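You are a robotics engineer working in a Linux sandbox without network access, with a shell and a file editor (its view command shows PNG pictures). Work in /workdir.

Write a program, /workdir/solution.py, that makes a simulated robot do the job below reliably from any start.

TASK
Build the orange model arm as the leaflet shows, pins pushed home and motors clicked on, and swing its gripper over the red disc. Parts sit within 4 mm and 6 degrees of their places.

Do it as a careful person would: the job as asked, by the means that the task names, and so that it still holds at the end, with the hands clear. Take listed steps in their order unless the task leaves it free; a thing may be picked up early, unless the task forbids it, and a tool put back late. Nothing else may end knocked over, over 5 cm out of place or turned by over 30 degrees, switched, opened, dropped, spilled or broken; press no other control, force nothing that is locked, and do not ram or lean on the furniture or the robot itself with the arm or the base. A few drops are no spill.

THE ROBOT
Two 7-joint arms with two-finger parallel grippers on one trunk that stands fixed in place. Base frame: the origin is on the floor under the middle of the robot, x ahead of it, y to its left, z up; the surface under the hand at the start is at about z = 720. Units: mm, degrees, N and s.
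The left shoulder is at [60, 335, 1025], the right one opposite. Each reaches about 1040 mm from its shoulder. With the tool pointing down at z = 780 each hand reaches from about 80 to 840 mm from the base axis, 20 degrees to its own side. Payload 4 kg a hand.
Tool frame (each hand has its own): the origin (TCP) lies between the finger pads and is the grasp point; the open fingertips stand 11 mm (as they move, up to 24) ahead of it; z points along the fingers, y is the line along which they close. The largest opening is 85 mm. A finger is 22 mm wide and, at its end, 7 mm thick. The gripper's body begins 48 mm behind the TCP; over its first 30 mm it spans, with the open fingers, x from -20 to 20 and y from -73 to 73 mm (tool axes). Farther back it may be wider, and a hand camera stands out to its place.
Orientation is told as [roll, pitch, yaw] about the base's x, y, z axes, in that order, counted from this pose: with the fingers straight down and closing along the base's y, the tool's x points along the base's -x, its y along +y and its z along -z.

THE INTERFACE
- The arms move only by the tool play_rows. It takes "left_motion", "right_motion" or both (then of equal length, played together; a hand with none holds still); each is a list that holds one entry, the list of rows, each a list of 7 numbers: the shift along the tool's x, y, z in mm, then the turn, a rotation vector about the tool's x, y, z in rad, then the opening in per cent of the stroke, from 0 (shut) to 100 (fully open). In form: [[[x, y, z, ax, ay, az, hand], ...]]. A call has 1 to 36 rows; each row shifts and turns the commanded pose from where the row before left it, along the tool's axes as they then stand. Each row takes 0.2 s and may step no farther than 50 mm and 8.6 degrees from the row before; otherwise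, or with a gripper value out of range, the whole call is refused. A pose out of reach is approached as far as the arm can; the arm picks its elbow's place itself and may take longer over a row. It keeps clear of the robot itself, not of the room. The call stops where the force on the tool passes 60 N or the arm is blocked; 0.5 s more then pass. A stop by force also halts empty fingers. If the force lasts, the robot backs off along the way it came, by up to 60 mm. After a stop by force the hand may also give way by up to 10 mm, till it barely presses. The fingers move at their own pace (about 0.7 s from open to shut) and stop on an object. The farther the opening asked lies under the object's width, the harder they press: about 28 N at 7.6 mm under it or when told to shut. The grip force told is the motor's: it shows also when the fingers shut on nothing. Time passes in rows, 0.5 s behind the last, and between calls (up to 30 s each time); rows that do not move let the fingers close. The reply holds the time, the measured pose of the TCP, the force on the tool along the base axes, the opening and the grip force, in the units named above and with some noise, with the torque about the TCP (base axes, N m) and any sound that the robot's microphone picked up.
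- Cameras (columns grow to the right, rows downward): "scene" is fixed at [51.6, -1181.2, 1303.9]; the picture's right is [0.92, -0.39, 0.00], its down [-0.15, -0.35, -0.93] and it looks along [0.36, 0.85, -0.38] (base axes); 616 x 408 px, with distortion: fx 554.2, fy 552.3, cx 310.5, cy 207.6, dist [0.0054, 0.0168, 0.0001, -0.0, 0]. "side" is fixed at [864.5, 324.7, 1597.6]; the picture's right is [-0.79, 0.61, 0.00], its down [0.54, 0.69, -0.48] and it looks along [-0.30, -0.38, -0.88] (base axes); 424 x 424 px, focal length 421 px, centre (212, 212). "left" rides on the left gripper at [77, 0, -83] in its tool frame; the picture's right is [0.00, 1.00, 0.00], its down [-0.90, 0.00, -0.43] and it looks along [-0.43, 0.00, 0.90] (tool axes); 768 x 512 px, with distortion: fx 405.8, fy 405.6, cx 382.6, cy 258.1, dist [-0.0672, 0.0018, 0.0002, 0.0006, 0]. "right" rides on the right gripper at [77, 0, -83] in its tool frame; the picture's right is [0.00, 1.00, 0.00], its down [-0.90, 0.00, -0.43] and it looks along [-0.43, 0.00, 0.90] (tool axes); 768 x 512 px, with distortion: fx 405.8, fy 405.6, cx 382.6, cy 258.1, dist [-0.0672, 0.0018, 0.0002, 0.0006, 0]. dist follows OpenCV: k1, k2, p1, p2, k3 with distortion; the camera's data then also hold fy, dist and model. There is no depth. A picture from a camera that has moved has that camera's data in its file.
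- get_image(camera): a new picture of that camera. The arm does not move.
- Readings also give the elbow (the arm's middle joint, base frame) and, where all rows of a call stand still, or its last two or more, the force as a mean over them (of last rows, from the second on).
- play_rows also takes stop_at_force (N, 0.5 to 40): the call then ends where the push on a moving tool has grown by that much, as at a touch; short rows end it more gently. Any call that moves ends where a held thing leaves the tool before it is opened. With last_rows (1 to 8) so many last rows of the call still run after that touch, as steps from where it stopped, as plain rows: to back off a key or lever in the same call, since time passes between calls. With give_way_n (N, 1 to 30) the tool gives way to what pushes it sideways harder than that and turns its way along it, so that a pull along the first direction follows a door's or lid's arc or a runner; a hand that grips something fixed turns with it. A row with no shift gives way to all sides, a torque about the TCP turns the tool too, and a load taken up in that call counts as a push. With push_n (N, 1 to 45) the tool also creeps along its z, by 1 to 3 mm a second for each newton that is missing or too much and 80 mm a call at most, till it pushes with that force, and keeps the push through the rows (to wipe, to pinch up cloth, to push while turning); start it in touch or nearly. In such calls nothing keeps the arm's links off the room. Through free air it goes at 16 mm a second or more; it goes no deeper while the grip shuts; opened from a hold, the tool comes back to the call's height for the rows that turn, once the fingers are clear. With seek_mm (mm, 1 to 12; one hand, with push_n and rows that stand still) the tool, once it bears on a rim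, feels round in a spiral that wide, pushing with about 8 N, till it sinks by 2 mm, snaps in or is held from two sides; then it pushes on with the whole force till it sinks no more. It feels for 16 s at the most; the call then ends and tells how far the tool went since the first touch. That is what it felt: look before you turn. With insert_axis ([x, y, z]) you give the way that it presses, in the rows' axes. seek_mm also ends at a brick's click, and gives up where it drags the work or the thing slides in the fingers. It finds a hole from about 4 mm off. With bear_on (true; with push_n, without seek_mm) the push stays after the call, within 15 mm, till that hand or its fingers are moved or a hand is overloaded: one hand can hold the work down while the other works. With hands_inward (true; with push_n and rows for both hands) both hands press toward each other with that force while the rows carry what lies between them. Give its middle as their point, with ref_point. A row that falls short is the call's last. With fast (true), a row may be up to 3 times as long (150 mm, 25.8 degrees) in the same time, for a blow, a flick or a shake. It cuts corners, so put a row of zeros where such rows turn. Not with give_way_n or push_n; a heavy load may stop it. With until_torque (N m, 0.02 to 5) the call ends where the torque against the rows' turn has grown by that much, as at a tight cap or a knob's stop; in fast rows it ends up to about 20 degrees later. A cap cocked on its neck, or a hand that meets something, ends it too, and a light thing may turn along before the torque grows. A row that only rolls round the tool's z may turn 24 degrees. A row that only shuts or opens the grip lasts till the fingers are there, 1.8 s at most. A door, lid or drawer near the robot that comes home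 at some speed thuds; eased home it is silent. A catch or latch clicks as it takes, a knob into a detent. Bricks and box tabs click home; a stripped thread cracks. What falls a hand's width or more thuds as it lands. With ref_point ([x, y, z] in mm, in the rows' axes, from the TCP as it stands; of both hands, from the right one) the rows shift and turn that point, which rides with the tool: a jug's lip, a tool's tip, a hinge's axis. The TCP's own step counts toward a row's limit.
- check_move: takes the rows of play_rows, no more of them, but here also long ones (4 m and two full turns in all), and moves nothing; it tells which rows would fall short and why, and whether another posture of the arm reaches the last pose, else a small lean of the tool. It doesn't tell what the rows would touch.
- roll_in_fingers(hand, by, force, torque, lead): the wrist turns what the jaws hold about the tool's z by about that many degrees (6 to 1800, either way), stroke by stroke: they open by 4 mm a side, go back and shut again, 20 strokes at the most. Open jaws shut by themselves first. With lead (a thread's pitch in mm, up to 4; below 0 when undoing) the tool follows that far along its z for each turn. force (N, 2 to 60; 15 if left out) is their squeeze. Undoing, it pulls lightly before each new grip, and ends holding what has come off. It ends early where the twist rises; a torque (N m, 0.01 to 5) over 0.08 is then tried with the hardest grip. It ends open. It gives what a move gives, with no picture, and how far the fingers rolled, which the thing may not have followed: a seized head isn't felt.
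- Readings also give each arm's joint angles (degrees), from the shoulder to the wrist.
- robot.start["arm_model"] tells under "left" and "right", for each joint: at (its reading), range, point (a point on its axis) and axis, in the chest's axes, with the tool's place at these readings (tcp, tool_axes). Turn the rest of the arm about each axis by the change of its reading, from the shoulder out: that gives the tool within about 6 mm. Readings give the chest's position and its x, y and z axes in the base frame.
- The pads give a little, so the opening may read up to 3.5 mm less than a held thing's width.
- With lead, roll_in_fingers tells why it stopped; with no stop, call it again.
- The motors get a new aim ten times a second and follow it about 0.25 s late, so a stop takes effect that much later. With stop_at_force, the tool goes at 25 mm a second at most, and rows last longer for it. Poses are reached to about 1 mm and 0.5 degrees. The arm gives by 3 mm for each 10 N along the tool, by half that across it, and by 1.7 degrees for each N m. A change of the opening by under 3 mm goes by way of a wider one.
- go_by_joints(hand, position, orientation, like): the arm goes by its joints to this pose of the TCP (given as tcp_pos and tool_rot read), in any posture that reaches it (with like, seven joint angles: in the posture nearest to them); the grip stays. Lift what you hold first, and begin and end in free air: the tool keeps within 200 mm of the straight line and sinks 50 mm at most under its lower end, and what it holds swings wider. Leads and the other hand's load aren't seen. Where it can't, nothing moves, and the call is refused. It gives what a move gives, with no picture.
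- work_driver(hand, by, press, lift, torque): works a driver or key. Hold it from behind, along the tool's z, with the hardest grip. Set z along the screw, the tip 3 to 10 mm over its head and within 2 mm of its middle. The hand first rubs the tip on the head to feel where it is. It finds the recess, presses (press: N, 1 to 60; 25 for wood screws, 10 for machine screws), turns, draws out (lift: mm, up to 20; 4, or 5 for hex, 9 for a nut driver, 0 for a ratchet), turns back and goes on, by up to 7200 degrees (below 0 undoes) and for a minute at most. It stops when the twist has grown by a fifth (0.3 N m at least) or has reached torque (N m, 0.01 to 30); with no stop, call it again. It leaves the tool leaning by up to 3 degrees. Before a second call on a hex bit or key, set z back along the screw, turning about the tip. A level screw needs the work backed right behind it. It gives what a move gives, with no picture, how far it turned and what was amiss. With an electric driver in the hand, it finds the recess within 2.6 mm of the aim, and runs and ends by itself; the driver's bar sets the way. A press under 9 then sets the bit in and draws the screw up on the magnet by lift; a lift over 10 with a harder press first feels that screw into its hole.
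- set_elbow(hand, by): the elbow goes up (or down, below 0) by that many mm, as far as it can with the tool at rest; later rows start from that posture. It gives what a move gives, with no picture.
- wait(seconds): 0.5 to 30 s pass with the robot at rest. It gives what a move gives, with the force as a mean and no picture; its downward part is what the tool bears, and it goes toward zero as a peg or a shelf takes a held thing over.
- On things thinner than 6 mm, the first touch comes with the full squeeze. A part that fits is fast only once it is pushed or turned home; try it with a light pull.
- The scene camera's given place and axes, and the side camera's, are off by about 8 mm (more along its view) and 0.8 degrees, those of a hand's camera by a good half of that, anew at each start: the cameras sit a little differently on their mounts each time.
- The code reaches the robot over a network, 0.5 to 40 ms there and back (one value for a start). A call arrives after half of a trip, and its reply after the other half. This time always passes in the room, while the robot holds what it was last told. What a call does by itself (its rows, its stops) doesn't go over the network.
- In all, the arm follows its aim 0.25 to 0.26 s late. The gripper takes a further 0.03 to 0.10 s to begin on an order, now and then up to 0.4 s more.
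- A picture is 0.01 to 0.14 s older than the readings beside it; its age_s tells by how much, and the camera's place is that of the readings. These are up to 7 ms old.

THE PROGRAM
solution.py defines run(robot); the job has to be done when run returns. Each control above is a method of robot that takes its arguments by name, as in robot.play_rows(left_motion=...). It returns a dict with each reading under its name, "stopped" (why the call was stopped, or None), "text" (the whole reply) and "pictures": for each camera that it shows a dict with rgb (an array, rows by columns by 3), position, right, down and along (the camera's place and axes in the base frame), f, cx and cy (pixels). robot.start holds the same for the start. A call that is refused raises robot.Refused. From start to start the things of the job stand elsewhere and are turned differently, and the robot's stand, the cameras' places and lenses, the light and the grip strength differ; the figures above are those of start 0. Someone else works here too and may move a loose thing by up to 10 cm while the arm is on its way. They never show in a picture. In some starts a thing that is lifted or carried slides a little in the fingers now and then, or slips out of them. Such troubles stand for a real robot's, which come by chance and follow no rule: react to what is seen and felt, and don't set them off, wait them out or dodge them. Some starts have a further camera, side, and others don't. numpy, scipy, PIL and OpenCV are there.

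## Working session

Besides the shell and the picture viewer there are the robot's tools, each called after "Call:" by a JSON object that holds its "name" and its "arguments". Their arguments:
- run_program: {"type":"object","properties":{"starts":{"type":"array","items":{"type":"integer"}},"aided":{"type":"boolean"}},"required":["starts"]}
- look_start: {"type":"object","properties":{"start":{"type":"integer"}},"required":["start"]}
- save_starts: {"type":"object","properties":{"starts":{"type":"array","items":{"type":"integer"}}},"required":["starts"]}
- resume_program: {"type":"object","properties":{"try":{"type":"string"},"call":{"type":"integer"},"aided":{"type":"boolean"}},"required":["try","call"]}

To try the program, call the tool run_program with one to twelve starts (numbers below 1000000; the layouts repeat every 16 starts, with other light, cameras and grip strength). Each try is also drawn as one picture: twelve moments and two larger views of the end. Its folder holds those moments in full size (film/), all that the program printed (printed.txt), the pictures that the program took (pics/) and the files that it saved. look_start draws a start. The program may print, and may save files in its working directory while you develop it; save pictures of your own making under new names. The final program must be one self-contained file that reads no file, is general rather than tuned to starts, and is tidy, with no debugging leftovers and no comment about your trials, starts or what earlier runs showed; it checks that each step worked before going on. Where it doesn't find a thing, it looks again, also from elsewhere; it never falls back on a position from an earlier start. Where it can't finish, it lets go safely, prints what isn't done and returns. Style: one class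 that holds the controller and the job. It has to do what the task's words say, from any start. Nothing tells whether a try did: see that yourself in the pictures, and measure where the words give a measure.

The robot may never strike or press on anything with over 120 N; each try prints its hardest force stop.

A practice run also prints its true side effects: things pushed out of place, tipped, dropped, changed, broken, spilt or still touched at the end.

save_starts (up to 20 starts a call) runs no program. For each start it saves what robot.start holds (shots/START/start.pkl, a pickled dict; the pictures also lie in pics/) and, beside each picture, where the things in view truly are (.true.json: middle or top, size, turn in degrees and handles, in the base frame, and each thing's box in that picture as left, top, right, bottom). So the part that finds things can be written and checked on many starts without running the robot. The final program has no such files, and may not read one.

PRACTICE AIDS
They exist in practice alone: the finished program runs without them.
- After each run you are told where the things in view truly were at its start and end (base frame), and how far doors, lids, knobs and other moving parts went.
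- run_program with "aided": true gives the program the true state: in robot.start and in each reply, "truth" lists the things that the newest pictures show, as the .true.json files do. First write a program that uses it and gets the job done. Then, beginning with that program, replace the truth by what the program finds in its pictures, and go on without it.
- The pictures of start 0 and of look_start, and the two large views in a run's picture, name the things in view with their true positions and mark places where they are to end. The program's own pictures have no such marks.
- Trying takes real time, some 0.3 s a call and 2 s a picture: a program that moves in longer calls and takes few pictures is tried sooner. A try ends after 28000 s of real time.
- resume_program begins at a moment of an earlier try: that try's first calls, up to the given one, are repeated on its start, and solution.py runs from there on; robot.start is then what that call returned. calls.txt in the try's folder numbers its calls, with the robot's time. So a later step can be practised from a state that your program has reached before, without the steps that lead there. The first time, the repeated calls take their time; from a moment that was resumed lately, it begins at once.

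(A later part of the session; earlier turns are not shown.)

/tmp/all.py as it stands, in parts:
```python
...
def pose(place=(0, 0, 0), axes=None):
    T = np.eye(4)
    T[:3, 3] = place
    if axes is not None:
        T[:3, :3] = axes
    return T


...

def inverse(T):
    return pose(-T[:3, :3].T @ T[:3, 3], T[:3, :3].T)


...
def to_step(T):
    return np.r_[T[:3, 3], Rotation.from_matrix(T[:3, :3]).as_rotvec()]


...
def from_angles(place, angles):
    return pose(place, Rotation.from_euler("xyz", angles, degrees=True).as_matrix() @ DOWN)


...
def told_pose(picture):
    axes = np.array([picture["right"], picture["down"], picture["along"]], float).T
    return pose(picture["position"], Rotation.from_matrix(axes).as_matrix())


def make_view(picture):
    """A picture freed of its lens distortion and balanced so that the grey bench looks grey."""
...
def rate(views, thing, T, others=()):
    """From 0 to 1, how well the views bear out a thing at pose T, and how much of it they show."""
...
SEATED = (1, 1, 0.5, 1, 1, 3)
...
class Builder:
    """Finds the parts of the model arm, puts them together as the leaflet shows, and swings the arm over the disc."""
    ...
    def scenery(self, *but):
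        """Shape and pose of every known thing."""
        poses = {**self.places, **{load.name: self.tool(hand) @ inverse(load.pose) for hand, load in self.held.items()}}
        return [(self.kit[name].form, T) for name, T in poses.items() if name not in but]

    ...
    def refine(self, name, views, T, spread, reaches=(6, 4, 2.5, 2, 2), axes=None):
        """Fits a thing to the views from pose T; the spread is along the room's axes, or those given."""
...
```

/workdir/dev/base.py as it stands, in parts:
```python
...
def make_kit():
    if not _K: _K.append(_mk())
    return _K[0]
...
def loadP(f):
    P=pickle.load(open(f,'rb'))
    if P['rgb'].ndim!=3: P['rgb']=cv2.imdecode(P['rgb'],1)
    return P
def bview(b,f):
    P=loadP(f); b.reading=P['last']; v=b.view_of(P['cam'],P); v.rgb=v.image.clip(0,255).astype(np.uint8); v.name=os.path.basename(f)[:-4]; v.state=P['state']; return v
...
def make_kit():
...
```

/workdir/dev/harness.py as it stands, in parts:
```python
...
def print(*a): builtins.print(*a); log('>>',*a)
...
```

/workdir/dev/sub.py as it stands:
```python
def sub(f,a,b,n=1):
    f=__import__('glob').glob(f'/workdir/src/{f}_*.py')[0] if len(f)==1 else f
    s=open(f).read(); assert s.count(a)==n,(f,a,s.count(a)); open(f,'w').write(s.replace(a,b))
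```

```bash
cd /workdir && cat src/j_handling.py src/k_job.py
```

```text
    # ------------------------------------------------------------ handling

    def let_go(self, hand, opening):
        """Opens the fingers, leaves the load where it is, and draws back."""
        load = self.held.pop(hand, None)
        if load:
            self.places[load.name] = self.tool(hand) @ inverse(load.pose)
        self.set_fingers(hand, opening)
        self.move(hand, backed(self.aim[hand], 25), 9)
        self.move(hand, backed(self.aim[hand], HOVER - 25))

    def clasp(self, hand, name, T, grip):
        """Goes from hovering to tool pose T and shuts the fingers. False if they don't close on the part."""
        if self.creep(hand, T, T[:3, 2], (22, 6)):
            opening = self.opening[hand]
            self.set_fingers(hand, 0)
            if abs(self.width(hand) - grip.width) < 5:
                self.held[hand] = SimpleNamespace(name=name, pose=grip.pose, width=grip.width)
                return True
            self.set_fingers(hand, opening)
        self.let_go(hand, self.opening[hand])
        return False

    def take(self, hand, name, pick):
        """Picks up a lying part, after a last look at it."""
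        self.park(OTHER[hand])
        self.set_fingers(hand, pick.opening)
        if not self.travel(hand, backed(pick.pose, HOVER)):
            return False
        view, before = self.look(hand), self.places[name]
        found = self.refine(name, [view], before, RESTING, (8, 5, 3, 2, 2))
        if found.score < FOUND:
            self.lose(name)
            return False
        self.places[name] = found.pose
        self.check_around([view], name)
        if self.missing or misfit(self.kit[name], before, found.pose) > 4:
            return False
        if not self.clasp(hand, name, found.pose @ inverse(before) @ pick.pose, pick.grip):
            self.lose(name)
            return False
        P, step, lift = self.places.pop(name), STEP[name], 25 * Z
        if step.parent in ("plate", *self.built) and self.off_seat(step, P)[1] < 6:
            lift = -(self.seat(step)[:3, :3] @ step.way) * (step.depth + 15)
        return self.move(hand, shift(*lift) @ self.aim[hand], 9)

    def follow_load(self, hand, view):
        """Measures how a part sits in the fingers, also after it has slid. False if the view doesn't show it."""
        load = self.held[hand]
        thing, tool = self.kit[load.name], self.tool(hand)
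        T = tool @ inverse(load.pose)
        found = self.refine(load.name, [view], T, GRIPPED, (8, 5, 3, 2, 2), tool)
        if found.score < 0.7:
            turns = [tool @ turn(Y, degrees) @ inverse(load.pose) for degrees in (0, *range(-72, 73, 6))]
            spots = grid(np.arange(-24, 25, 2), [0], np.arange(-10, 31, 2)) @ tool[:3, :3].T
            for P in match([view], thing, turns, spots, 4, self.scenery(load.name)):
                found = max(found, self.refine(load.name, [view], P, GRIPPED, (5, 3, 2, 2), tool),
                            key=lambda each: each.score - misfit(thing, T, each.pose) / 400)
        if found.score > 0.4:
            load.pose = inverse(found.pose) @ tool
        return found.score > 0.4

    def pass_over(self, giver, passing):
        """Hands the load to the other hand."""
        taker, load = OTHER[giver], self.held[giver]
        self.set_fingers(taker, passing.opening)
        if not (self.park(taker) and self.travel(giver, passing.meeting @ load.pose)):
            return False
        planned = load.pose
        self.follow_load(giver, self.look(giver))
        if misfit(self.kit[load.name], inverse(planned), inverse(load.pose)) > 3:
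            return False
        if not self.travel(taker, backed(self.tool(giver) @ inverse(load.pose) @ passing.taken.pose, HOVER)):
            return False
        found = self.refine(load.name, [self.look(taker)], self.tool(giver) @ inverse(load.pose), (2, 2, 2, 1, 1, 1))
        if giver not in self.held or not self.clasp(taker, load.name, found.pose @ passing.taken.pose, passing.taken):
            return False
        self.held.pop(giver, None)
        self.let_go(giver, min(OPEN, load.width + 12))
        return self.park(giver)

    def bring(self, name, P, path):
        """One move toward holding a part so that it can be put at pose P. Gives hand and stance once it can."""
        hand = self.holder(name)
        if hand is None:
            plan = self.plan(name, P, path)
            if plan is None:
                return self.move_aside(name)
            if not self.take(plan.hand, name, plan.pick):
                return None
            hand = plan.hand
        load, grips = self.held[hand], self.kit[name].grips
        put = self.stances(hand, name, P, [load], path)[1](0)
        if put is None or put.cost > 7:
            puts = self.shortlist(grips, self.stances(OTHER[hand], name, P, grips, path), 25)
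            passing = self.plan_passing(name, hand, [SimpleNamespace(grip=load, cost=0)], puts,
                                        put.cost - 2 if put else np.inf)
            if passing:
                self.pass_over(hand, passing)
                return None
        if put is None:
            self.lay_down(hand)
        return put and (hand, put)

    def lay_down(self, hand):
        """Lays the load on a free patch of the table, in whichever way this grip allows."""
        load = self.held[hand]
        thing, path = self.kit[load.name], [back * Z for back in (0, 10, 30)]
        for P in self.free_spots(load.name, thing.rests):
            put = self.stances(hand, load.name, P, [load], path)[1](0)
            if (put and put.cost < 7 and least_gap(thing.form, P, self.obstacles(), 12) >= 12
                    and self.park(OTHER[hand]) and self.travel(hand, shift(z=30) @ put.pose)):
                self.follow_load(hand, self.look(hand))
                drop = self.height(thing.form, self.tool(hand) @ inverse(load.pose))
                self.move(hand, shift(z=-drop - 1) @ self.tool(hand), 5, stop_at_force=4)
                self.let_go(hand, put.opening)
                if load.name in self.places:
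                    found = self.settle_on(load.name, [self.look(hand)], P @ put.twin)
                    self.places[load.name] = found.pose
                    if found.score < FOUND:
                        self.lose(load.name)
            if hand not in self.held:
                return
        raise Stuck(f"there is no room to lay down the {load.name}")

    def best_stance(self, name, P, grips):
        """The hand and the stance that suit a part at pose P best, or None."""
        options = [(hand, stance) for hand in SIDE
                   for stance in self.shortlist(grips, self.stances(hand, name, P, grips), 8)]
        return min(options, key=lambda entry: entry[1].cost, default=None)

    def move_aside(self, name):
        """Takes a loose part to a free patch, with leaning fingers if it lies too far out for a square grip."""
        grips = self.kit[name].grips
        leaning = [SimpleNamespace(pose=grip.pose @ shift(z=12) @ turn(X, lean) @ shift(z=-15), width=grip.width + 4,
                                   cost=grip.cost) for grip in grips for lean in (-16, 16)]
        option = self.best_stance(name, self.places[name], grips) or self.best_stance(name, self.places[name], leaning)
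        if option is None:
            raise Stuck(f"there is no room to take the {name}")
        if self.take(option[0], name, option[1]):
            self.lay_down(option[0])

    # ------------------------------------------------------------ putting together

    def follow(self, name, spread=SEATED):
        """Measures a built part anew; whatever stands on it goes along. False if the recent views don't show it."""
        found = self.refine(name, self.recent, self.places[name], spread, (8, 5, 3, 2, 2))
        if found.score > 0.4 and found.share > 0.3:
            self.shift_built(name, found.pose @ inverse(self.places[name]))
        return found.score > 0.4

    def shift_built(self, name, change):
        self.places[name] = change @ self.places[name]
        for each in STEPS:
            if each.parent == name and each.name in self.built:
                self.shift_built(each.name, change)

    def follow_chain(self, name, spread=SEATED):
        """Measures a built part and all that it stands on, from the plate up."""
        if name != "plate":
            self.follow_chain(STEP[name].parent, spread)
            self.follow(name, spread)

    def off_seat(self, step, T):
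        """How far a part at T stands out of its seat and beside it (mm), and how far it is turned from it (degrees)."""
        thing, own = self.kit[step.name], inverse(self.seat(step)) @ T
        out = -own[:3, 3] @ step.way
        turned = (angle(own[:3, 2], Z) if thing.is_round or step.name == "turret"
                  else min(apart(own, twin)[1] for twin in thing.twins))
        return out, np.linalg.norm(own[:3, 3] + out * step.way), turned

    def check_seat(self, step):
        """Measures a part that was left at its seat. It counts as built if it sits there, and as loose if it sticks."""
        best = SimpleNamespace(score=0.0)
        for out in np.arange(0, step.depth + 5, 6):
            P = self.berth(step) @ shift(*(-out * step.way))
            found = self.refine(step.name, self.recent, P, (1.5, 1.5, 1.5, 2, 2, 3), (8, 5, 3, 2, 2))
            best = found if found.score > best.score + 0.03 else best
            if best.score > 0.65:
                break
        if best.score < 0.4:
            return self.lose(step.name)
        self.places[step.name] = best.pose
        out, beside, turned = self.off_seat(step, best.pose)
        if out < (20 if step.proud else 6 if step.clicks else 3.5) and beside < 6 and turned < 12:
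            self.built.append(step.name)

    def insert(self, step, hand, put):
        """Brings the held part before its seat, lines it up by eye, and pushes it in by feel."""
        load, P = self.held[hand], self.berth(step)
        if not (self.park(OTHER[hand]) and self.travel(hand, shift(*self.way_in(step, P)[-1]) @ put.pose)):
            return
        if not self.follow_load(hand, self.look(hand)):
            return self.lay_down(hand)
        if step.parent != "plate":
            self.follow(step.parent)
        P = self.berth(step)
        T, way = P @ put.twin @ load.pose, P[:3, :3] @ step.way
        if np.dot(apart(T, put.pose), (1, 1)) > 10:
            return

        def short():
            return (T[:3, 3] - self.tool(hand)[:3, 3]) @ way

        clicks, self.recent = self.clicks, []
        self.creep(hand, shift(*(-way * (step.depth + 2))) @ T, way, (8, 3))
        if hand in self.held:
            self.move(hand, shift(*(way * (0 if step.proud else 1.5))) @ T, 4, stop_at_force=step.force)
        if hand in self.held and (short() > 2.5 or step.clicks and self.clicks == clicks):
            self.play(hand, [self.aim[hand]] * 3, push_n=14 if step.clicks else 8, seek_mm=4,
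                      insert_axis=[float(v) for v in way @ self.aim[hand][:3, :3]])
        if hand not in self.held:
            return
        if short() > max(2.5, step.depth - 12):
            self.move(hand, shift(*(-way * (step.depth + 20))) @ T, 6)
            return
        self.let_go(hand, put.opening)
        self.look(hand)
        if step.parent != "plate":
            self.follow(step.parent)
        self.check_seat(step)
        if step.name in self.built and (step.proud or step.clicks and self.clicks == clicks):
            self.unfastened.add(step.name)

    def approach(self, name, grips):
        """Brings a hand to one of the tool poses at a built part, after a last look. Gives hand and stance, or None."""
        option = self.best_stance(name, self.seat(STEP[name]) if STEP[name].proud else self.places[name], grips)
        if option is None:
            raise Stuck(f"there is no room to get at the {name}")
        hand, stance = option
        self.park(OTHER[hand])
        self.set_fingers(hand, stance.opening if stance.grip.width else 0)
        if not self.travel(hand, backed(stance.pose, HOVER)):
            return None
        anchor = STEP[name].parent if STEP[name].proud else name
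        before = self.places[anchor]
        self.look(hand)
        self.follow(anchor)
        T, self.recent = self.places[anchor] @ inverse(before) @ stance.pose, []
        if self.creep(hand, T, T[:3, 2], (22, 6)):
            return option
        self.let_go(hand, self.opening[hand])

    def squeeze(self, step):
        """Pushes a pin home by shutting the fingers across its head and the far side of the joint."""
        grips = [SimpleNamespace(pose=shift(z=7.6) @ aligned(Y, Z) @ turn(Z, roll) @ shift(z=bite - fingertip(49)),
                                 width=66, cost=cost) for roll in (0, 180) for bite, cost in ((8, 0), (4, 0.5))]
        for hand, stance in filter(None, [self.approach(step.name, grips)]):
            self.set_fingers(hand, 0)
            if 44 < self.width(hand) < 49.5:
                self.unfastened.remove(step.name)
                self.places[step.name] = self.seat(step)
            self.let_go(hand, stance.opening)
            self.look(hand)
            self.follow_chain(step.name)

    def press(self, step):
        """Presses a motor down with the shut fingertips till it clicks on."""
        grips = [SimpleNamespace(pose=shift(z=34) @ turn(Y, 180 + lean) @ shift(z=-fingertip(0)), width=0, cost=0)
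                 for lean in (0, -15, 15)]
        for hand, _ in filter(None, [self.approach(step.name, grips)]):
            self.move(hand, shift(z=-22) @ self.aim[hand], 3, stop_at_force=20)
            self.unfastened.remove(step.name)
            self.let_go(hand, 0)
            self.look(hand)
            self.follow_chain(step.name)

    def swing_left(self):
        """By how many degrees the arm has yet to swing for its gripper to hang over the middle of the disc."""
        axis = self.middle("pedestal")
        return (heading(self.middle("disc") - axis) - heading(self.middle("gripper") - axis) + 180) % 360 - 180

    def swing(self):
        """Leads the end of the forearm round the pedestal, loosely between the fingers."""
        grips = [SimpleNamespace(pose=shift(155, 0, 13) @ turn(Y, 180 + lean) @ turn(Z, roll) @ shift(z=5 - fingertip(36)),
                                 width=36, cost=0) for lean in (0, -15, 15) for roll in (0, 180)]
        for hand, stance in filter(None, [self.approach("forearm", grips)]):
            axis, degrees = pose(self.middle("pedestal")), self.swing_left()
            self.set_fingers(hand, 35)
            turns = [axis @ turn(Z, part * (degrees + 0.6 * np.sign(degrees))) @ inverse(axis)
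                     for part in np.linspace(0, 1, int(abs(degrees) / 1.5) + 2)[1:]]
            start = self.aim[hand]
            self.play(hand, [each @ start for each in turns], stop_at_force=8)
            done = heading(self.tool(hand)[:3, 3] - axis[:3, 3]) - heading(start[:3, 3] - axis[:3, 3])
            self.shift_built("turret", axis @ turn(Z, done) @ inverse(axis))
            self.let_go(hand, stance.opening)
            self.look(hand)
            self.follow("forearm", SWUNG)
            self.follow("gripper")

    # ------------------------------------------------------------ the steps

    def assemble(self, step):
        """One move toward having this step of the leaflet done."""
        for hand in [hand for hand, load in self.held.items() if load.name != step.name]:
            return self.lay_down(hand)
        if step.name in self.unfastened:
            return self.squeeze(step) if step.proud else self.press(step)
        for name in self.missing if not self.held else ():
            return self.find(name)
        for name in self.in_the_way(step) if not self.held else ():
            return self.move_aside(name)
        P = self.berth(step)
        ready = self.bring(step.name, P, self.way_in(step, P))
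        if ready:
            self.insert(step, *ready)

    def open_steps(self):
        return [step for step in STEPS if step.name not in self.built or step.name in self.unfastened]

    def build(self):
        tries = dict.fromkeys(STEP, 0)
        while self.open_steps():
            step = self.open_steps()[0]
            tries[step.name] += 1
            if tries[step.name] > 8:
                raise Stuck(f"the {step.name} would not go on")
            self.assemble(step)
            if step not in self.open_steps():
                self.shunned = []
```

```bash
cd /workdir && cat dev/lg.py dev/show.py dev/base.py dev/sub.py; ls runs; ls runs/013_start0 | head -100 | tr '\n' ' '
```

```text
# usage: lg.py run from [to] [-m]  : compact log between call numbers (-m: also moves)
import sys,glob,re
f=glob.glob(f'/workdir/runs/{sys.argv[1]}/log.txt')[0]; mv='-m' in sys.argv; a=[x for x in sys.argv[2:] if x!='-m']
lo=int(a[0]) if a else 0; hi=int(a[1]) if len(a)>1 else 9999; n=0
for l in open(f):
    m=re.search(r'[#@](\d+)',l) or re.search(r'pic v(\d+)',l)
    if m: n=int(m[1])
    if not lo<=n<=hi: continue
    t=l.strip()
    if t.startswith('#'):
        if not mv and not re.search('heard|stopped|reach|seek|left the|blocked',t): continue
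        t=t.replace("{'stop_at_force': ",'{f').replace(', ',',')
    if re.match(r'=(follow|assemble|insert|lose|check_seat|take True)|follow(_load)?\(|pic|plan_passing',t): continue
    t=re.sub(r'\{grip=\{.*?\} pose=',' {',t); t=re.sub(r' twin=<.*?>','',t); t=re.sub(r' +',' ',t).replace('[ ','[')
    print(' '*((len(l)-len(l.lstrip()))//2)+t[:250 if t.startswith('#') else 170])
# usage: show.py run target radius views...   (target: thing name or x,y,z or 'full')
exec(open('dev/base.py').read())
run,target,r=sys.argv[1],sys.argv[2],float(sys.argv[3]); ims=[]
K=make_kit()
for n in sys.argv[4:]:
    over=n.endswith('+'); n=n.rstrip('+')
    P=loadP(glob.glob(f'runs/{run}*/v{n}*.pkl')[0]); st=P['state']; h=P['cam']
    v=make_view(P); v.rgb=v.image.clip(0,255).astype(np.uint8); tool=from_angles(P['last'][h+'_tcp_pos'],P['last'][h+'_tool_rot']); v.camera=tool@st['mounts'][h]
    poses={**st['places'],**{l.name:from_angles(P['last'][g+'_tcp_pos'],P['last'][g+'_tool_rot'])@inverse(l.pose) for g,l in st['held'].items()}}
    c=None if target=='full' else apply(tool,(0,0,20)) if target=='tool' else apply(poses[target],K[target].form.middle) if target in poses else np.array(eval(target),float)
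    im=dots(v,[(K[m].form,T) for m,T in poses.items() if m not in FIXTURES] if over else [],c,r,500)
    cv2.putText(im,n,(4,16),0,0.55,(255,255,0),1); ims.append(im)
cols=min(len(ims),2 if target=='full' else 3)
while len(ims)%cols: ims.append(0*ims[0])
cv2.imwrite('v/a.png',np.vstack([np.hstack(ims[i:i+cols]) for i in range(0,len(ims),cols)])[...,::-1])
import os; os.environ['OMP_NUM_THREADS']=os.environ['OPENBLAS_NUM_THREADS']='1'
import glob,pickle,time,json,sys
_src=''.join(open(f).read() for f in sorted(glob.glob('/workdir/src/[a-k]_*.py'))); open('/tmp/all.py','w').write(_src); exec(compile(_src,'/tmp/all.py','exec'))
sys.path.insert(0,'/workdir/dev'); import cam
np.set_printoptions(suppress=True,linewidth=170,precision=2)
def dots(v,forms,c=None,r=None,size=500):
    if c is None: M=np.array([[-1,0,767.],[0,-1,511]]); sz=(768,512)
    else:
        uv=pixels(v,apply(inverse(v.camera),c)); s=r*v.focal[0]/apply(inverse(v.camera),c)[2]; k=size/(2*s)
        M=np.array([[-k,0,size/2+k*uv[0]],[0,-k,size/2+k*uv[1]]]); sz=(size,size)
    im=cv2.warpAffine(v.rgb,M,sz,flags=cv2.INTER_CUBIC)
    for f,T in forms:
        l=trace(v,f,T,spacing=2.5 if c is not None else 4)
        for p,rim in zip(l.uv@M[:,:2].T+M[:,2],l.rim): cv2.circle(im,tuple(int(round(x*8)) for x in p),7,(0,255,0) if rim else (0,255,255),-1,cv2.LINE_AA,3)
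    return im
def pview(P,mount=None):
    v=make_view(P); v.hand=P['cam']; v.rgb=P['rgb']; v.last=P['last']
    v.tool=from_angles(P['last'][v.hand+'_tcp_pos'],P['last'][v.hand+'_tool_rot']); v.opening=P['last'][v.hand+'_grip_width']
    if mount: v.camera=v.told@mount[v.hand]
    return v
_mk=make_kit; _K=[]
def make_kit():
    if not _K: _K.append(_mk())
    return _K[0]
class Fake:
    """kinematic stand-in"""
    class Refused(Exception): pass
    def __init__(s,start):
        s.start=start; s.L={k:v for k,v in start.items() if k!='pictures'}; s.n=0; s.rows=0
    def play_rows(s,**kw):
        s.L=dict(s.L); s.n+=1
        for h in SIDE:
            if h+'_motion' in kw:
                T=from_angles(s.L[h+'_tcp_pos'],s.L[h+'_tool_rot'])
                assert len(kw[h+'_motion'][0])<=36
                for r in kw[h+'_motion'][0]:
                    assert np.linalg.norm(r[:3])<=50 and np.degrees(np.linalg.norm(r[3:6]))<=8.6,r
                    T=T@from_step(np.array(r)); s.rows+=1
                s.L[h+'_tcp_pos']=T[:3,3].tolist(); s.L[h+'_tool_rot']=to_angles(T).tolist(); s.L[h+'_grip_width']=r[6]*.85
        return s.L
    def check_move(s,**kw): return {}
    def get_image(s,camera):
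        P=dict(s.start['pictures'][camera]); C=from_angles(s.L[camera+'_tcp_pos'],s.L[camera+'_tool_rot'])@CAMERA
        P.update(position=C[:3,3],right=C[:3,0],down=C[:3,1],along=C[:3,2]); return {'pictures':{camera:P}}
def shot(k): return pickle.load(open(f'/workdir/shots/{k}/start.pkl','rb'))
def loadP(f):
    P=pickle.load(open(f,'rb'))
    if P['rgb'].ndim!=3: P['rgb']=cv2.imdecode(P['rgb'],1)
    return P
def bview(b,f):
    P=loadP(f); b.reading=P['last']; v=b.view_of(P['cam'],P); v.rgb=v.image.clip(0,255).astype(np.uint8); v.name=os.path.basename(f)[:-4]; v.state=P['state']; return v
def truth(k):
    out=[]
    for f in glob.glob(f'/workdir/shots/{k%16}/pics/*.true.json'):
        for t in json.load(open(f))['things']:
            if not any(o['name']==t['name'] and o['centre']==t['centre'] for o in out): out.append(t)
    return out
NAMES={'disc post':'post','disc cradle':'cradle','model disc':'disc','arm pedestal':'pedestal','arm turret':'turret','lower arm':'lower arm','forearm':'forearm','model gripper':'gripper','cable conduit':'conduit'}
def make_kit():
    import hashlib
    h=hashlib.md5(b''.join(open(f,'rb').read() for f in sorted(glob.glob('/workdir/src/[ade]_*.py')))).hexdigest()
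    f=f'/tmp/kit_{h}.pkl'
    if not _K:
        if not os.path.exists(f): pickle.dump(_mk(),open(f,'wb'))
        _K.append(pickle.load(open(f,'rb')))
    return _K[0]
def sub(f,a,b,n=1):
    f=__import__('glob').glob(f'/workdir/src/{f}_*.py')[0] if len(f)==1 else f
    s=open(f).read(); assert s.count(a)==n,(f,a,s.count(a)); open(f,'w').write(s.replace(a,b))
002_start0
003_start0
004_start0
005_start0
006_start0
007_start0
008_start0
009_start5
010_start0
010_start13
010_start15
010_start5
011_start0
012_start0
013_start0
013_start1
013_start15
013_start3
calls.txt film film.png log.txt pics printed.txt s038.pkl s061.pkl s086.pkl s112.pkl s136.pkl s161.pkl s185.pkl s213.pkl s227.pkl s251.pkl s265.pkl s287.pkl s312.pkl s430.pkl solution.py v000l.pkl v000r.pkl v005r.pkl v008r.pkl v011r.pkl v014r.pkl v017r.pkl v020r.pkl v025l.pkl v029l.pkl v032l.pkl v035l.pkl v038l.pkl v042l.pkl v052l.pkl v061l.pkl v067r.pkl v075r.pkl v086r.pkl v092l.pkl v102l.pkl v112l.pkl v118r.pkl v128r.pkl v136r.pkl v142l.pkl v152l.pkl v161l.pkl v167r.pkl v177r.pkl v185r.pkl v189r.pkl v199r.pkl v203l.pkl v217l.pkl v227l.pkl v231l.pkl v241l.pkl v251l.pkl v257r.pkl v265r.pkl v269r.pkl v277r.pkl v287r.pkl v291r.pkl v302r.pkl v312r.pkl v318l.pkl v321l.pkl v327r.pkl v330r.pkl v334r.pkl v337r.pkl v342l.pkl v346l.pkl v349l.pkl v352l.pkl v357r.pkl v361r.pkl v364r.pkl v367r.pkl v371r.pkl v377l.pkl v382r.pkl v387l.pkl v393r.pkl v400l.pkl v406r.pkl v411l.pkl v417r.pkl v420r.pkl v423r.pkl v426r.pkl v430r.pkl 
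```

```bash
cd /workdir && grep -n "assemble(" runs/013_start0/log.txt | head -40; python3 dev/lg.py 013_start0 280 320 | cut -c1-220
```

```text
71:assemble( pedestal ) @38
106:assemble( post ) @61
142:assemble( turret ) @86
185:assemble( cradle ) @112
226:assemble( black motor ) @136
269:assemble( disc ) @161
310:assemble( lower arm ) @185
352:assemble( lower arm ) @213
381:assemble( shoulder pin ) @227
433:assemble( shoulder pin ) @251
463:assemble( forearm ) @265
503:assemble( blue motor ) @287
550:assemble( blue motor ) @312
717:    self.assemble(step)
  #283 463s/4.9 r 8 {f6} [579.5,17.0,916.1] [-0.7,2.8,-113.4] F [0.3,-0.5,1.4] w 32.1 28.2 stopped in row 8 (right hand): the force on the tool changed by as much as was asked; the commanded pose now lies on the row's li
   refine lower arm 0.00 0.00 <[576.5 12.9 847.6] [-0.8 1.3 -113.2]> d [0. 0. 0.] [-0. 0. -0.]
  check_seat( forearm ) @287
   refine forearm 0.84 0.98 <[579.3 18. 881.8] [-0. -1.2 -114.4]> d [0.4 0. -3.5] [0.8 -2.5 -1.2]
assemble( blue motor ) @287
 plan( blue motor <[579.6 18.7 917.8] [-0. -1.2 -114.4]> ) = {hand=right pick= {<[507.1 -257.7 753. ] [180. -0. -179.8]> opening=44 cost=0.00} cost=1.67} cpu 2.5
 take( right blue motor {<[507.1 -257.7 753. ] [180. -0. -179.8]> opening=44 cost=0.00} ) @287
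  refine blue motor 0.86 1.00 <[507.2 -257.2 720. ] [0. 0. 1.9]> d [0. 0.4 0. ] [-0. -0. 1.7]
 insert( blue motor right {<[580. 19.3 950.8] [179.1 -0.8 -69.4]> opening=44 cost=1.01} ) @298
   refine blue motor 0.77 0.96 <[580.2 19.8 957.2] [1. -1. 110.5]> d [0.9 0.2 -0.2] [0.2 -1.6 0. ]
   refine forearm 0.64 1.09 <[579. 21. 883.] [-1.9 -0.7 -114.4]> d [-2.6 -1.5 1.3] [-1.9 0.5 -0. ]
  #308 501s/3.1 r 4 {f6} [581.6,21.2,954.2] [1.6,0.9,110.6] F [0.2,-1.0,3.1] w 23.8 28.2 heard: snap
   refine forearm 0.10 0.67 <[584.9 39.1 880. ] [-2. -0.6 -114.8]> d [-19.4 -2.2 -2.8] [-0.1 0.1 -0.3]
  check_seat( blue motor ) @312
   refine blue motor 0.11 1.00 <[577.6 22.5 918.4] [-2.9 -0.6 -114.3]> d [-0.4 -3.2 -1.1] [-1. 0.1 0.1]
   refine blue motor 0.09 1.00 <[580.2 22.3 924.1] [-1.5 -0.6 -114.5]> d [-1.2 -0.9 -1.3] [0.3 0. -0.1]
   refine blue motor 0.08 1.00 <[580.2 22.2 929.9] [-2.3 -0.3 -114.4]> d [-1. -1. -1.6] [-0.4 0.4 0.1]
   lose( blue motor ) @312
assemble( blue motor ) @312
 find( blue motor ) @312
  look_at( [580.9 21.2 720. ] 380 [] ) @312
  =look_at [v318l] cpu 1.8
  recognise( blue motor [v318l] ) = {pose=<[623.6 57. 743.8] [52.7 89.7 -127. ]> score=0.45 share=0.98} cpu 4.2
  look_at( [608.6 56.9 743.9] 270 [v318l] ) @318
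```

```bash
cd /workdir && python3 dev/show.py 013_start0 full 0 277 287 302 312 && python3 - <<'E'
exec(open('dev/base.py').read())
for n in ('277r','287r','302r','312r','265r','251l'):
    P=loadP(f'runs/013_start0/v{n}.pkl'); v=make_view(P)
    print(n,P.get('age_s'),v.light,np.median(P['rgb'].reshape(-1,3),0),np.median(v.image.reshape(-1,3),0),P['last']['time'])
E
```

```text
277r 0.022 146.3976287841797 [133. 137. 140.] [139.37 138.37 137.63] 455.8
287r 0.045 147.47434997558594 [134. 139. 141.] [140.63 139.88 139.42] 466.7
302r 0.014 144.3359375 [131. 139. 142.] [136.72 138.02 137.89] 495.1
312r 0.03 147.5472412109375 [134. 144. 145.] [140.02 143.45 141.46] 504.6
265r 0.035 143.20254516601562 [118.  96. 107.] [122.28  97.06 105.81] 434.4
251l 0.042 175.80752563476562 [159. 162. 165.] [163.54 161.6  161.26] 409.9
```

View /workdir/v/a.png

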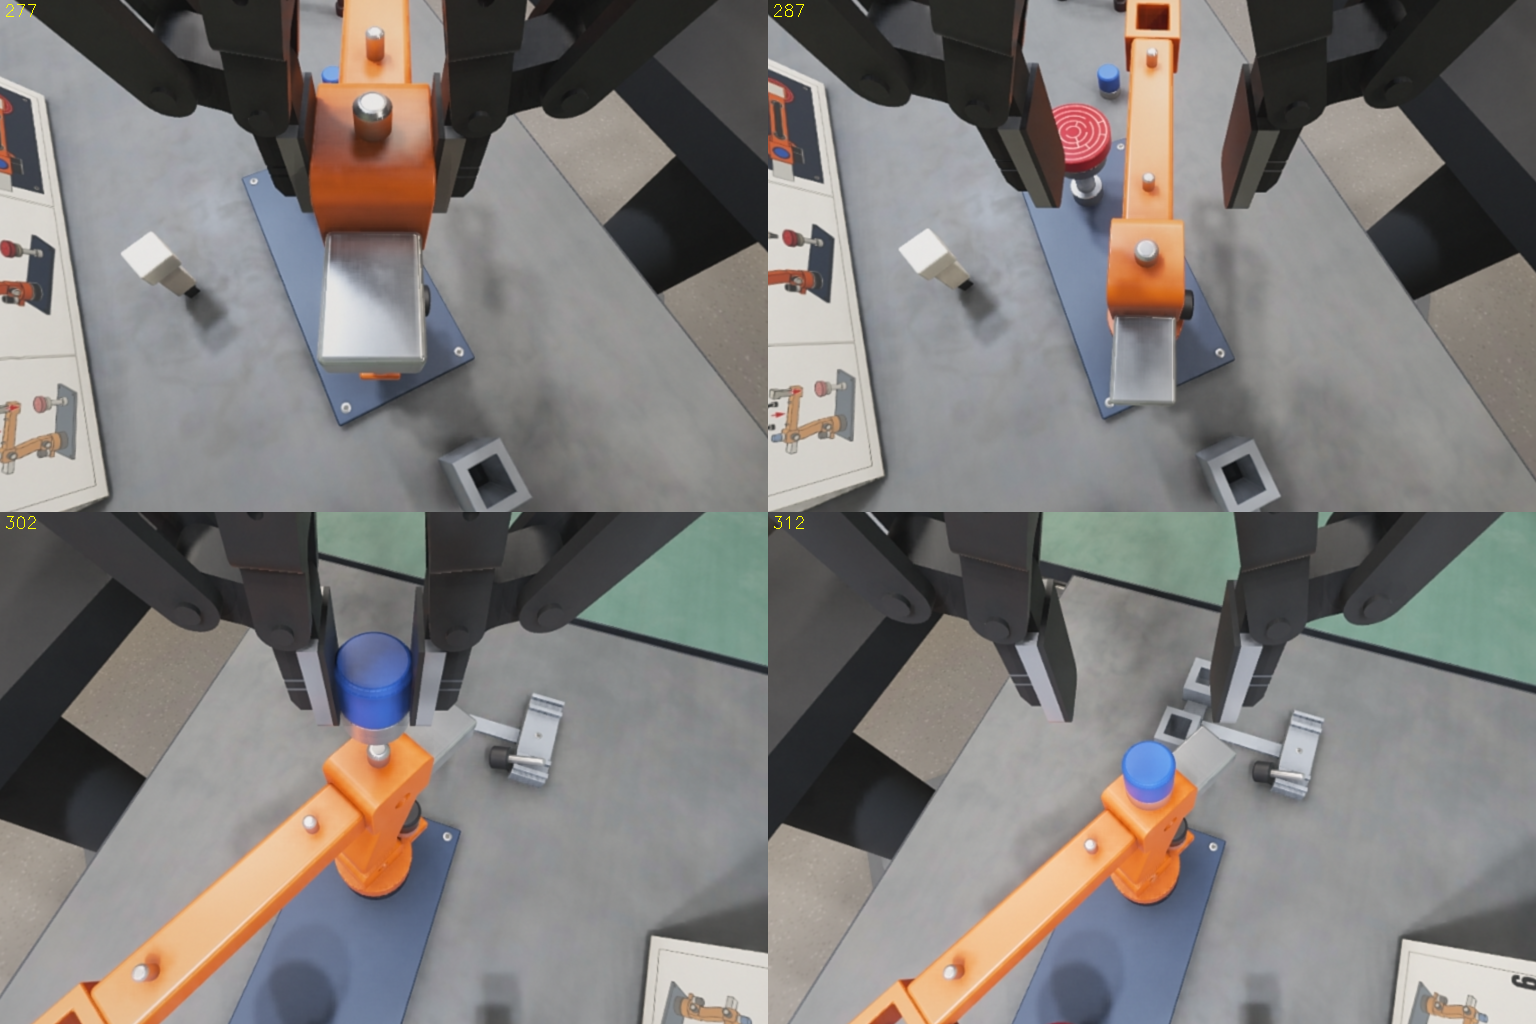

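```bash
cd /workdir && python3 dev/show.py 013_start0 forearm 110 287+ 302+ 312+ && python3 - <<'E'
exec(open('dev/base.py').read())
for n in ('287r','302r','312r'):
    P=loadP(f'runs/013_start0/v{n}.pkl'); h='right'
    tool=from_angles(P['last'][h+'_tcp_pos'],P['last'][h+'_tool_rot'])
    print(n,tool[:3,3],to_step(inverse(tool)@told_pose(P))*[1,1,1,57.3,57.3,57.3], P['last']['time'],P['last'][h+'_force'])
    print(to_step(P['state']['mounts'][h])*[1,1,1,57.3,57.3,57.3])
E
python3 dev/lg.py 013_start0 298 313 -m | cut -c1-250
```

```text
287r [578.8  12.7 986.7] [ 76.69   0.04 -83.02 -20.08 -20.08  88.37] 466.7 [-0.3, -0.1, -0.4]
[ 76.79  -3.06 -88.57 -19.99 -20.05  88.21]
302r [581.   19.5 990.4] [ 77.58   0.16 -83.3  -20.03 -19.93  88.41] 495.1 [-0.5, 0.0, -0.7]
[ 76.79  -3.06 -88.57 -19.99 -20.05  88.21]
312r [ 581.9   23.1 1022.5] [ 77.29   0.4  -82.92 -20.01 -19.92  88.41] 504.6 [0.9, 1.1, -1.0]
[ 76.79  -3.06 -88.57 -19.99 -20.05  88.21]
  #298 485s/1.9 r 3 [507.6,-257.6,778.9] [0.0,0.0,1.7] F [0.1,0.7,0.0] w 23.8 27.8
 insert( blue motor right {<[580. 19.3 950.8] [179.1 -0.8 -69.4]> opening=44 cost=1.01} ) @298
  #300 493s/13.4 r 36 [566.7,-35.3,989.9] [0.8,-0.4,159.5] F [1.4,-0.2,-1.2] w 23.8 27.7
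  #301 495s/3.6 r 8 [581.0,19.5,990.4] [0.8,0.6,110.5] F [-0.5,0.0,-0.7] w 23.8 28.0
   refine blue motor 0.77 0.96 <[580.2 19.8 957.2] [1. -1. 110.5]> d [0.9 0.2 -0.2] [0.2 -1.6 0. ]
   refine forearm 0.64 1.09 <[579. 21. 883.] [-1.9 -0.7 -114.4]> d [-2.6 -1.5 1.3] [-1.9 0.5 -0. ]
  #303 497s/2.8 r 2 {f6} [582.5,19.8,970.6] [1.5,0.6,110.6] F [-0.1,0.0,-0.7] w 23.8 28.3
  #304 498s/1.2 r 1 {f6} [582.2,21.7,967.8] [1.9,1.0,110.6] F [-0.8,0.7,0.7] w 23.8 27.7
  #305 498s/1.2 r 1 {f6} [582.1,21.4,964.0] [1.5,0.6,110.5] F [0.0,0.0,-0.6] w 23.8 27.8
  #306 499s/1.3 r 1 {f6} [581.5,20.0,962.4] [1.5,0.6,110.5] F [-0.3,-0.3,-0.7] w 23.8 27.5
  #307 500s/1.1 r 1 {f6} [582.1,21.4,964.0] [1.9,1.0,110.6] F [0.4,-0.5,-0.1] w 23.8 27.5
  #308 501s/3.1 r 4 {f6} [581.6,21.2,954.2] [1.6,0.9,110.6] F [0.2,-1.0,3.1] w 23.8 28.2 heard: snap
  #309 502s/2.1 r 2 [581.1,20.4,952.2] [1.6,0.9,110.6] F [-0.03,-0.08,0.75] w 44.3 0.0
  #310 503s/1.1 r 3 [581.5,21.3,976.3] [1.6,0.9,110.5] F [-0.6,0.1,-0.1] w 44.3 0.1
  #311 505s/1.5 r 3 [581.9,23.1,1022.5] [1.6,0.9,110.5] F [0.9,1.1,-1.0] w 44.3 0.1
   refine forearm 0.10 0.67 <[584.9 39.1 880. ] [-2. -0.6 -114.8]> d [-19.4 -2.2 -2.8] [-0.1 0.1 -0.3]
  check_seat( blue motor ) @312
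   refine blue motor 0.11 1.00 <[577.6 22.5 918.4] [-2.9 -0.6 -114.3]> d [-0.4 -3.2 -1.1] [-1. 0.1 0.1]
   refine blue motor 0.09 1.00 <[580.2 22.3 924.1] [-1.5 -0.6 -114.5]> d [-1.2 -0.9 -1.3] [0.3 0. -0.1]
   refine blue motor 0.08 1.00 <[580.2 22.2 929.9] [-2.3 -0.3 -114.4]> d [-1. -1. -1.6] [-0.4 0.4 0.1]
   lose( blue motor ) @312
assemble( blue motor ) @312
 find( blue motor ) @312
  look_at( [580.9 21.2 720. ] 380 [] ) @312
```

View /workdir/v/a.png

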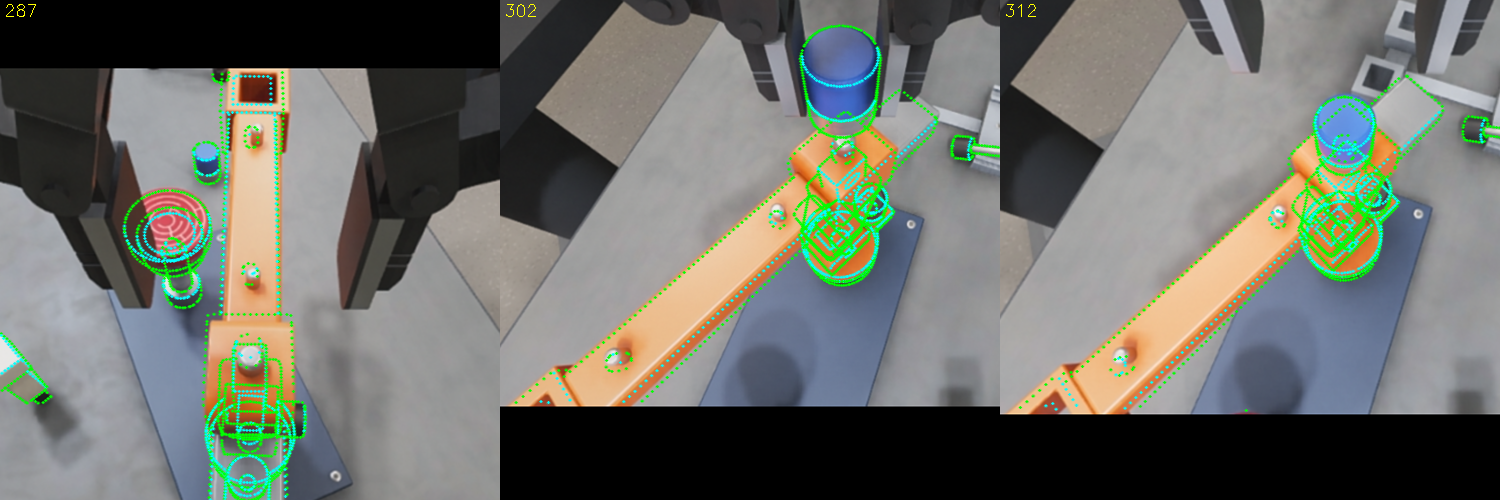

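```bash
cd /workdir && cat > dev/ld.py <<'E'
exec(open('/workdir/dev/base.py').read())
def load(run,name):
    """builder in the state it had at a picture, and that view"""
    f=glob.glob(f'/workdir/runs/{run}/v{name}*.pkl')[0]
    P=loadP(f); b=Builder.__new__(Builder); vars(b).update(P['state']); b.kit=make_kit(); b.recent=[]
    return b,bview(b,f)
def also(b,run,name):
    r=b.reading; v=bview(b,glob.glob(f'/workdir/runs/{run}/v{name}*.pkl')[0]); b.reading=r; return v
def br(T): return f'<{T[:3,3].round(1)} {Rotation.from_matrix(T[:3,:3]).as_euler("xyz",degrees=True).round(1)}>'
E
python3 - <<'E'
exec(open('dev/ld.py').read())
b,v=load('013_start0','312')
for n in ('forearm','blue motor'):
    print(n,br(b.places[n]),rate([v],b.kit[n],b.places[n],b.scenery(n)))
    r=b.refine(n,[v],b.places[n],SEATED,(8,5,3,2,2)); print(br(r.pose),r.score,r.share)
    T=b.places[n]
    for reach in (8,5,3,2,2):
        r=b.refine(n,[v],T,SEATED,(reach,)); T=r.pose; print('  ',reach,br(T),r.score)
T=b.places['forearm']; print(np.linalg.det(T[:3,:3]),T[:3,:3]@T[:3,:3].T)
T=b.places['blue motor']; print(np.linalg.det(T[:3,:3]))
E
```

```text
forearm <[579.  21. 883.] [  -1.9   -0.7 -114.4]> (np.float64(0.3961800127107437), np.float64(0.7471264367816092))
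<[584.9  39.1 880. ] [  -2.    -0.6 -114.8]> 0.10414169879432336 0.6666666666666666
   8 <[580.2  25.  881.7] [  -2.    -1.2 -115. ]> 0.3184373765685822
   5 <[583.1  37.  879.2] [  -2.5   -1.4 -114.8]> 0.07646152974850613
   3 <[599.4 108.8 870.4] [  -3.1   -1.7 -114.8]> 0.042770365233813654
   2 <[ 784.5 1851.1  787.7] [  -3.5   -1.7 -114.9]> 0.0
   2 <[ 784.5 1851.1  787.7] [  -3.5   -1.7 -114.9]> 0.0
blue motor <[580.4  21.2 921. ] [  1.8  -0.7 110.6]> (np.float64(0.4116069157253646), np.float64(1.0))
<[580.6  22.2 921.1] [  1.8  -0.8 110.7]> 0.6390034342586643 1.0
   8 <[580.5  22.  921.1] [  1.8  -0.9 110.6]> 0.6316782982058025
   5 <[580.5  22.2 921.1] [  1.8  -1.  110.7]> 0.6360579834861381
   3 <[580.5  22.2 921. ] [  1.7  -1.  110.8]> 0.6335974998274172
   2 <[580.5  22.2 921. ] [  1.7  -0.9 110.9]> 0.6330903310360277
   2 <[580.5  22.3 921. ] [  1.7  -0.9 111.1]> 0.6210530468153483
1.0616481621338334 [[ 1.04 -0.   -0.  ]
 [-0.    1.06 -0.  ]
 [-0.   -0.    1.02]]
0.9999999999999896
```

```bash
cd /workdir && python3 - <<'E'
exec(open('dev/sub.py').read())
sub('a','''def inverse(T):
    return pose(-T[:3, :3].T @ T[:3, 3], T[:3, :3].T)
''','''def inverse(T):
    return np.linalg.inv(T)
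''')
exec(open('dev/base.py').read())
for run in ('013_start0','013_start1','013_start3'):
    for f in sorted(glob.glob(f'runs/{run}/s*.pkl')):
        st,n=pickle.load(open(f,'rb'))
        bad={k:float('%.1g'%abs(np.linalg.det(T[:3,:3])-1)) for k,T in st['places'].items() if abs(np.linalg.det(T[:3,:3])-1)>1e-4}
        if bad: print(run,n,bad)
E
grep -n "assemble(" runs/013_start1/log.txt | tr '\n' ' '; echo;  grep -n "assemble(" runs/013_start3/log.txt | tr '\n' ' '
```

```text
013_start0 265 {'shoulder pin': 0.0004}
013_start0 287 {'lower arm': 0.0004, 'shoulder pin': 0.0004, 'forearm': 0.005}
013_start0 312 {'lower arm': 0.0004, 'shoulder pin': 0.0004, 'forearm': 0.06}
013_start0 430 {'lower arm': 0.0004, 'shoulder pin': 0.0004, 'forearm': 0.06}
013_start1 284 {'shoulder pin': 0.0003}
013_start1 301 {'shoulder pin': 0.0003}
013_start1 356 {'shoulder pin': 0.0003}
013_start3 300 {'turret': 0.0009, 'black motor': 0.0009, 'lower arm': 0.0009, 'shoulder pin': 0.01}
013_start3 312 {'turret': 0.01, 'black motor': 0.01, 'lower arm': 0.01, 'shoulder pin': 0.02}
013_start3 325 {'turret': 0.01, 'black motor': 0.01, 'lower arm': 0.01, 'shoulder pin': 0.02}
013_start3 338 {'turret': 0.01, 'black motor': 0.01, 'lower arm': 0.01, 'shoulder pin': 0.02}
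013_start3 350 {'turret': 0.01, 'black motor': 0.01, 'lower arm': 0.01, 'shoulder pin': 0.02}
70:assemble( pedestal ) @37 105:assemble( post ) @61 139:assemble( turret ) @83 176:assemble( turret ) @110 202:assemble( cradle ) @121 243:assemble( black motor ) @144 284:assemble( disc ) @166 324:assemble( lower arm ) @188 361:assemble( lower arm ) @215 389:assemble( shoulder pin ) @228 428:assemble( shoulder pin ) @257 456:assemble( shoulder pin ) @270 487:assemble( forearm ) @284 523:assemble( forearm ) @301 608:    self.assemble(step) 
70:assemble( pedestal ) @37 105:assemble( post ) @60 143:assemble( turret ) @87 185:assemble( cradle ) @112 229:assemble( black motor ) @139 272:assemble( disc ) @161 314:assemble( lower arm ) @186 355:assemble( lower arm ) @217 382:assemble( shoulder pin ) @229 412:assemble( shoulder pin ) @250 458:assemble( shoulder pin ) @272 489:assemble( shoulder pin ) @287 519:assemble( shoulder pin ) @300 548:assemble( shoulder pin ) @312 578:assemble( shoulder pin ) @325 608:assemble( shoulder pin ) @338 
```

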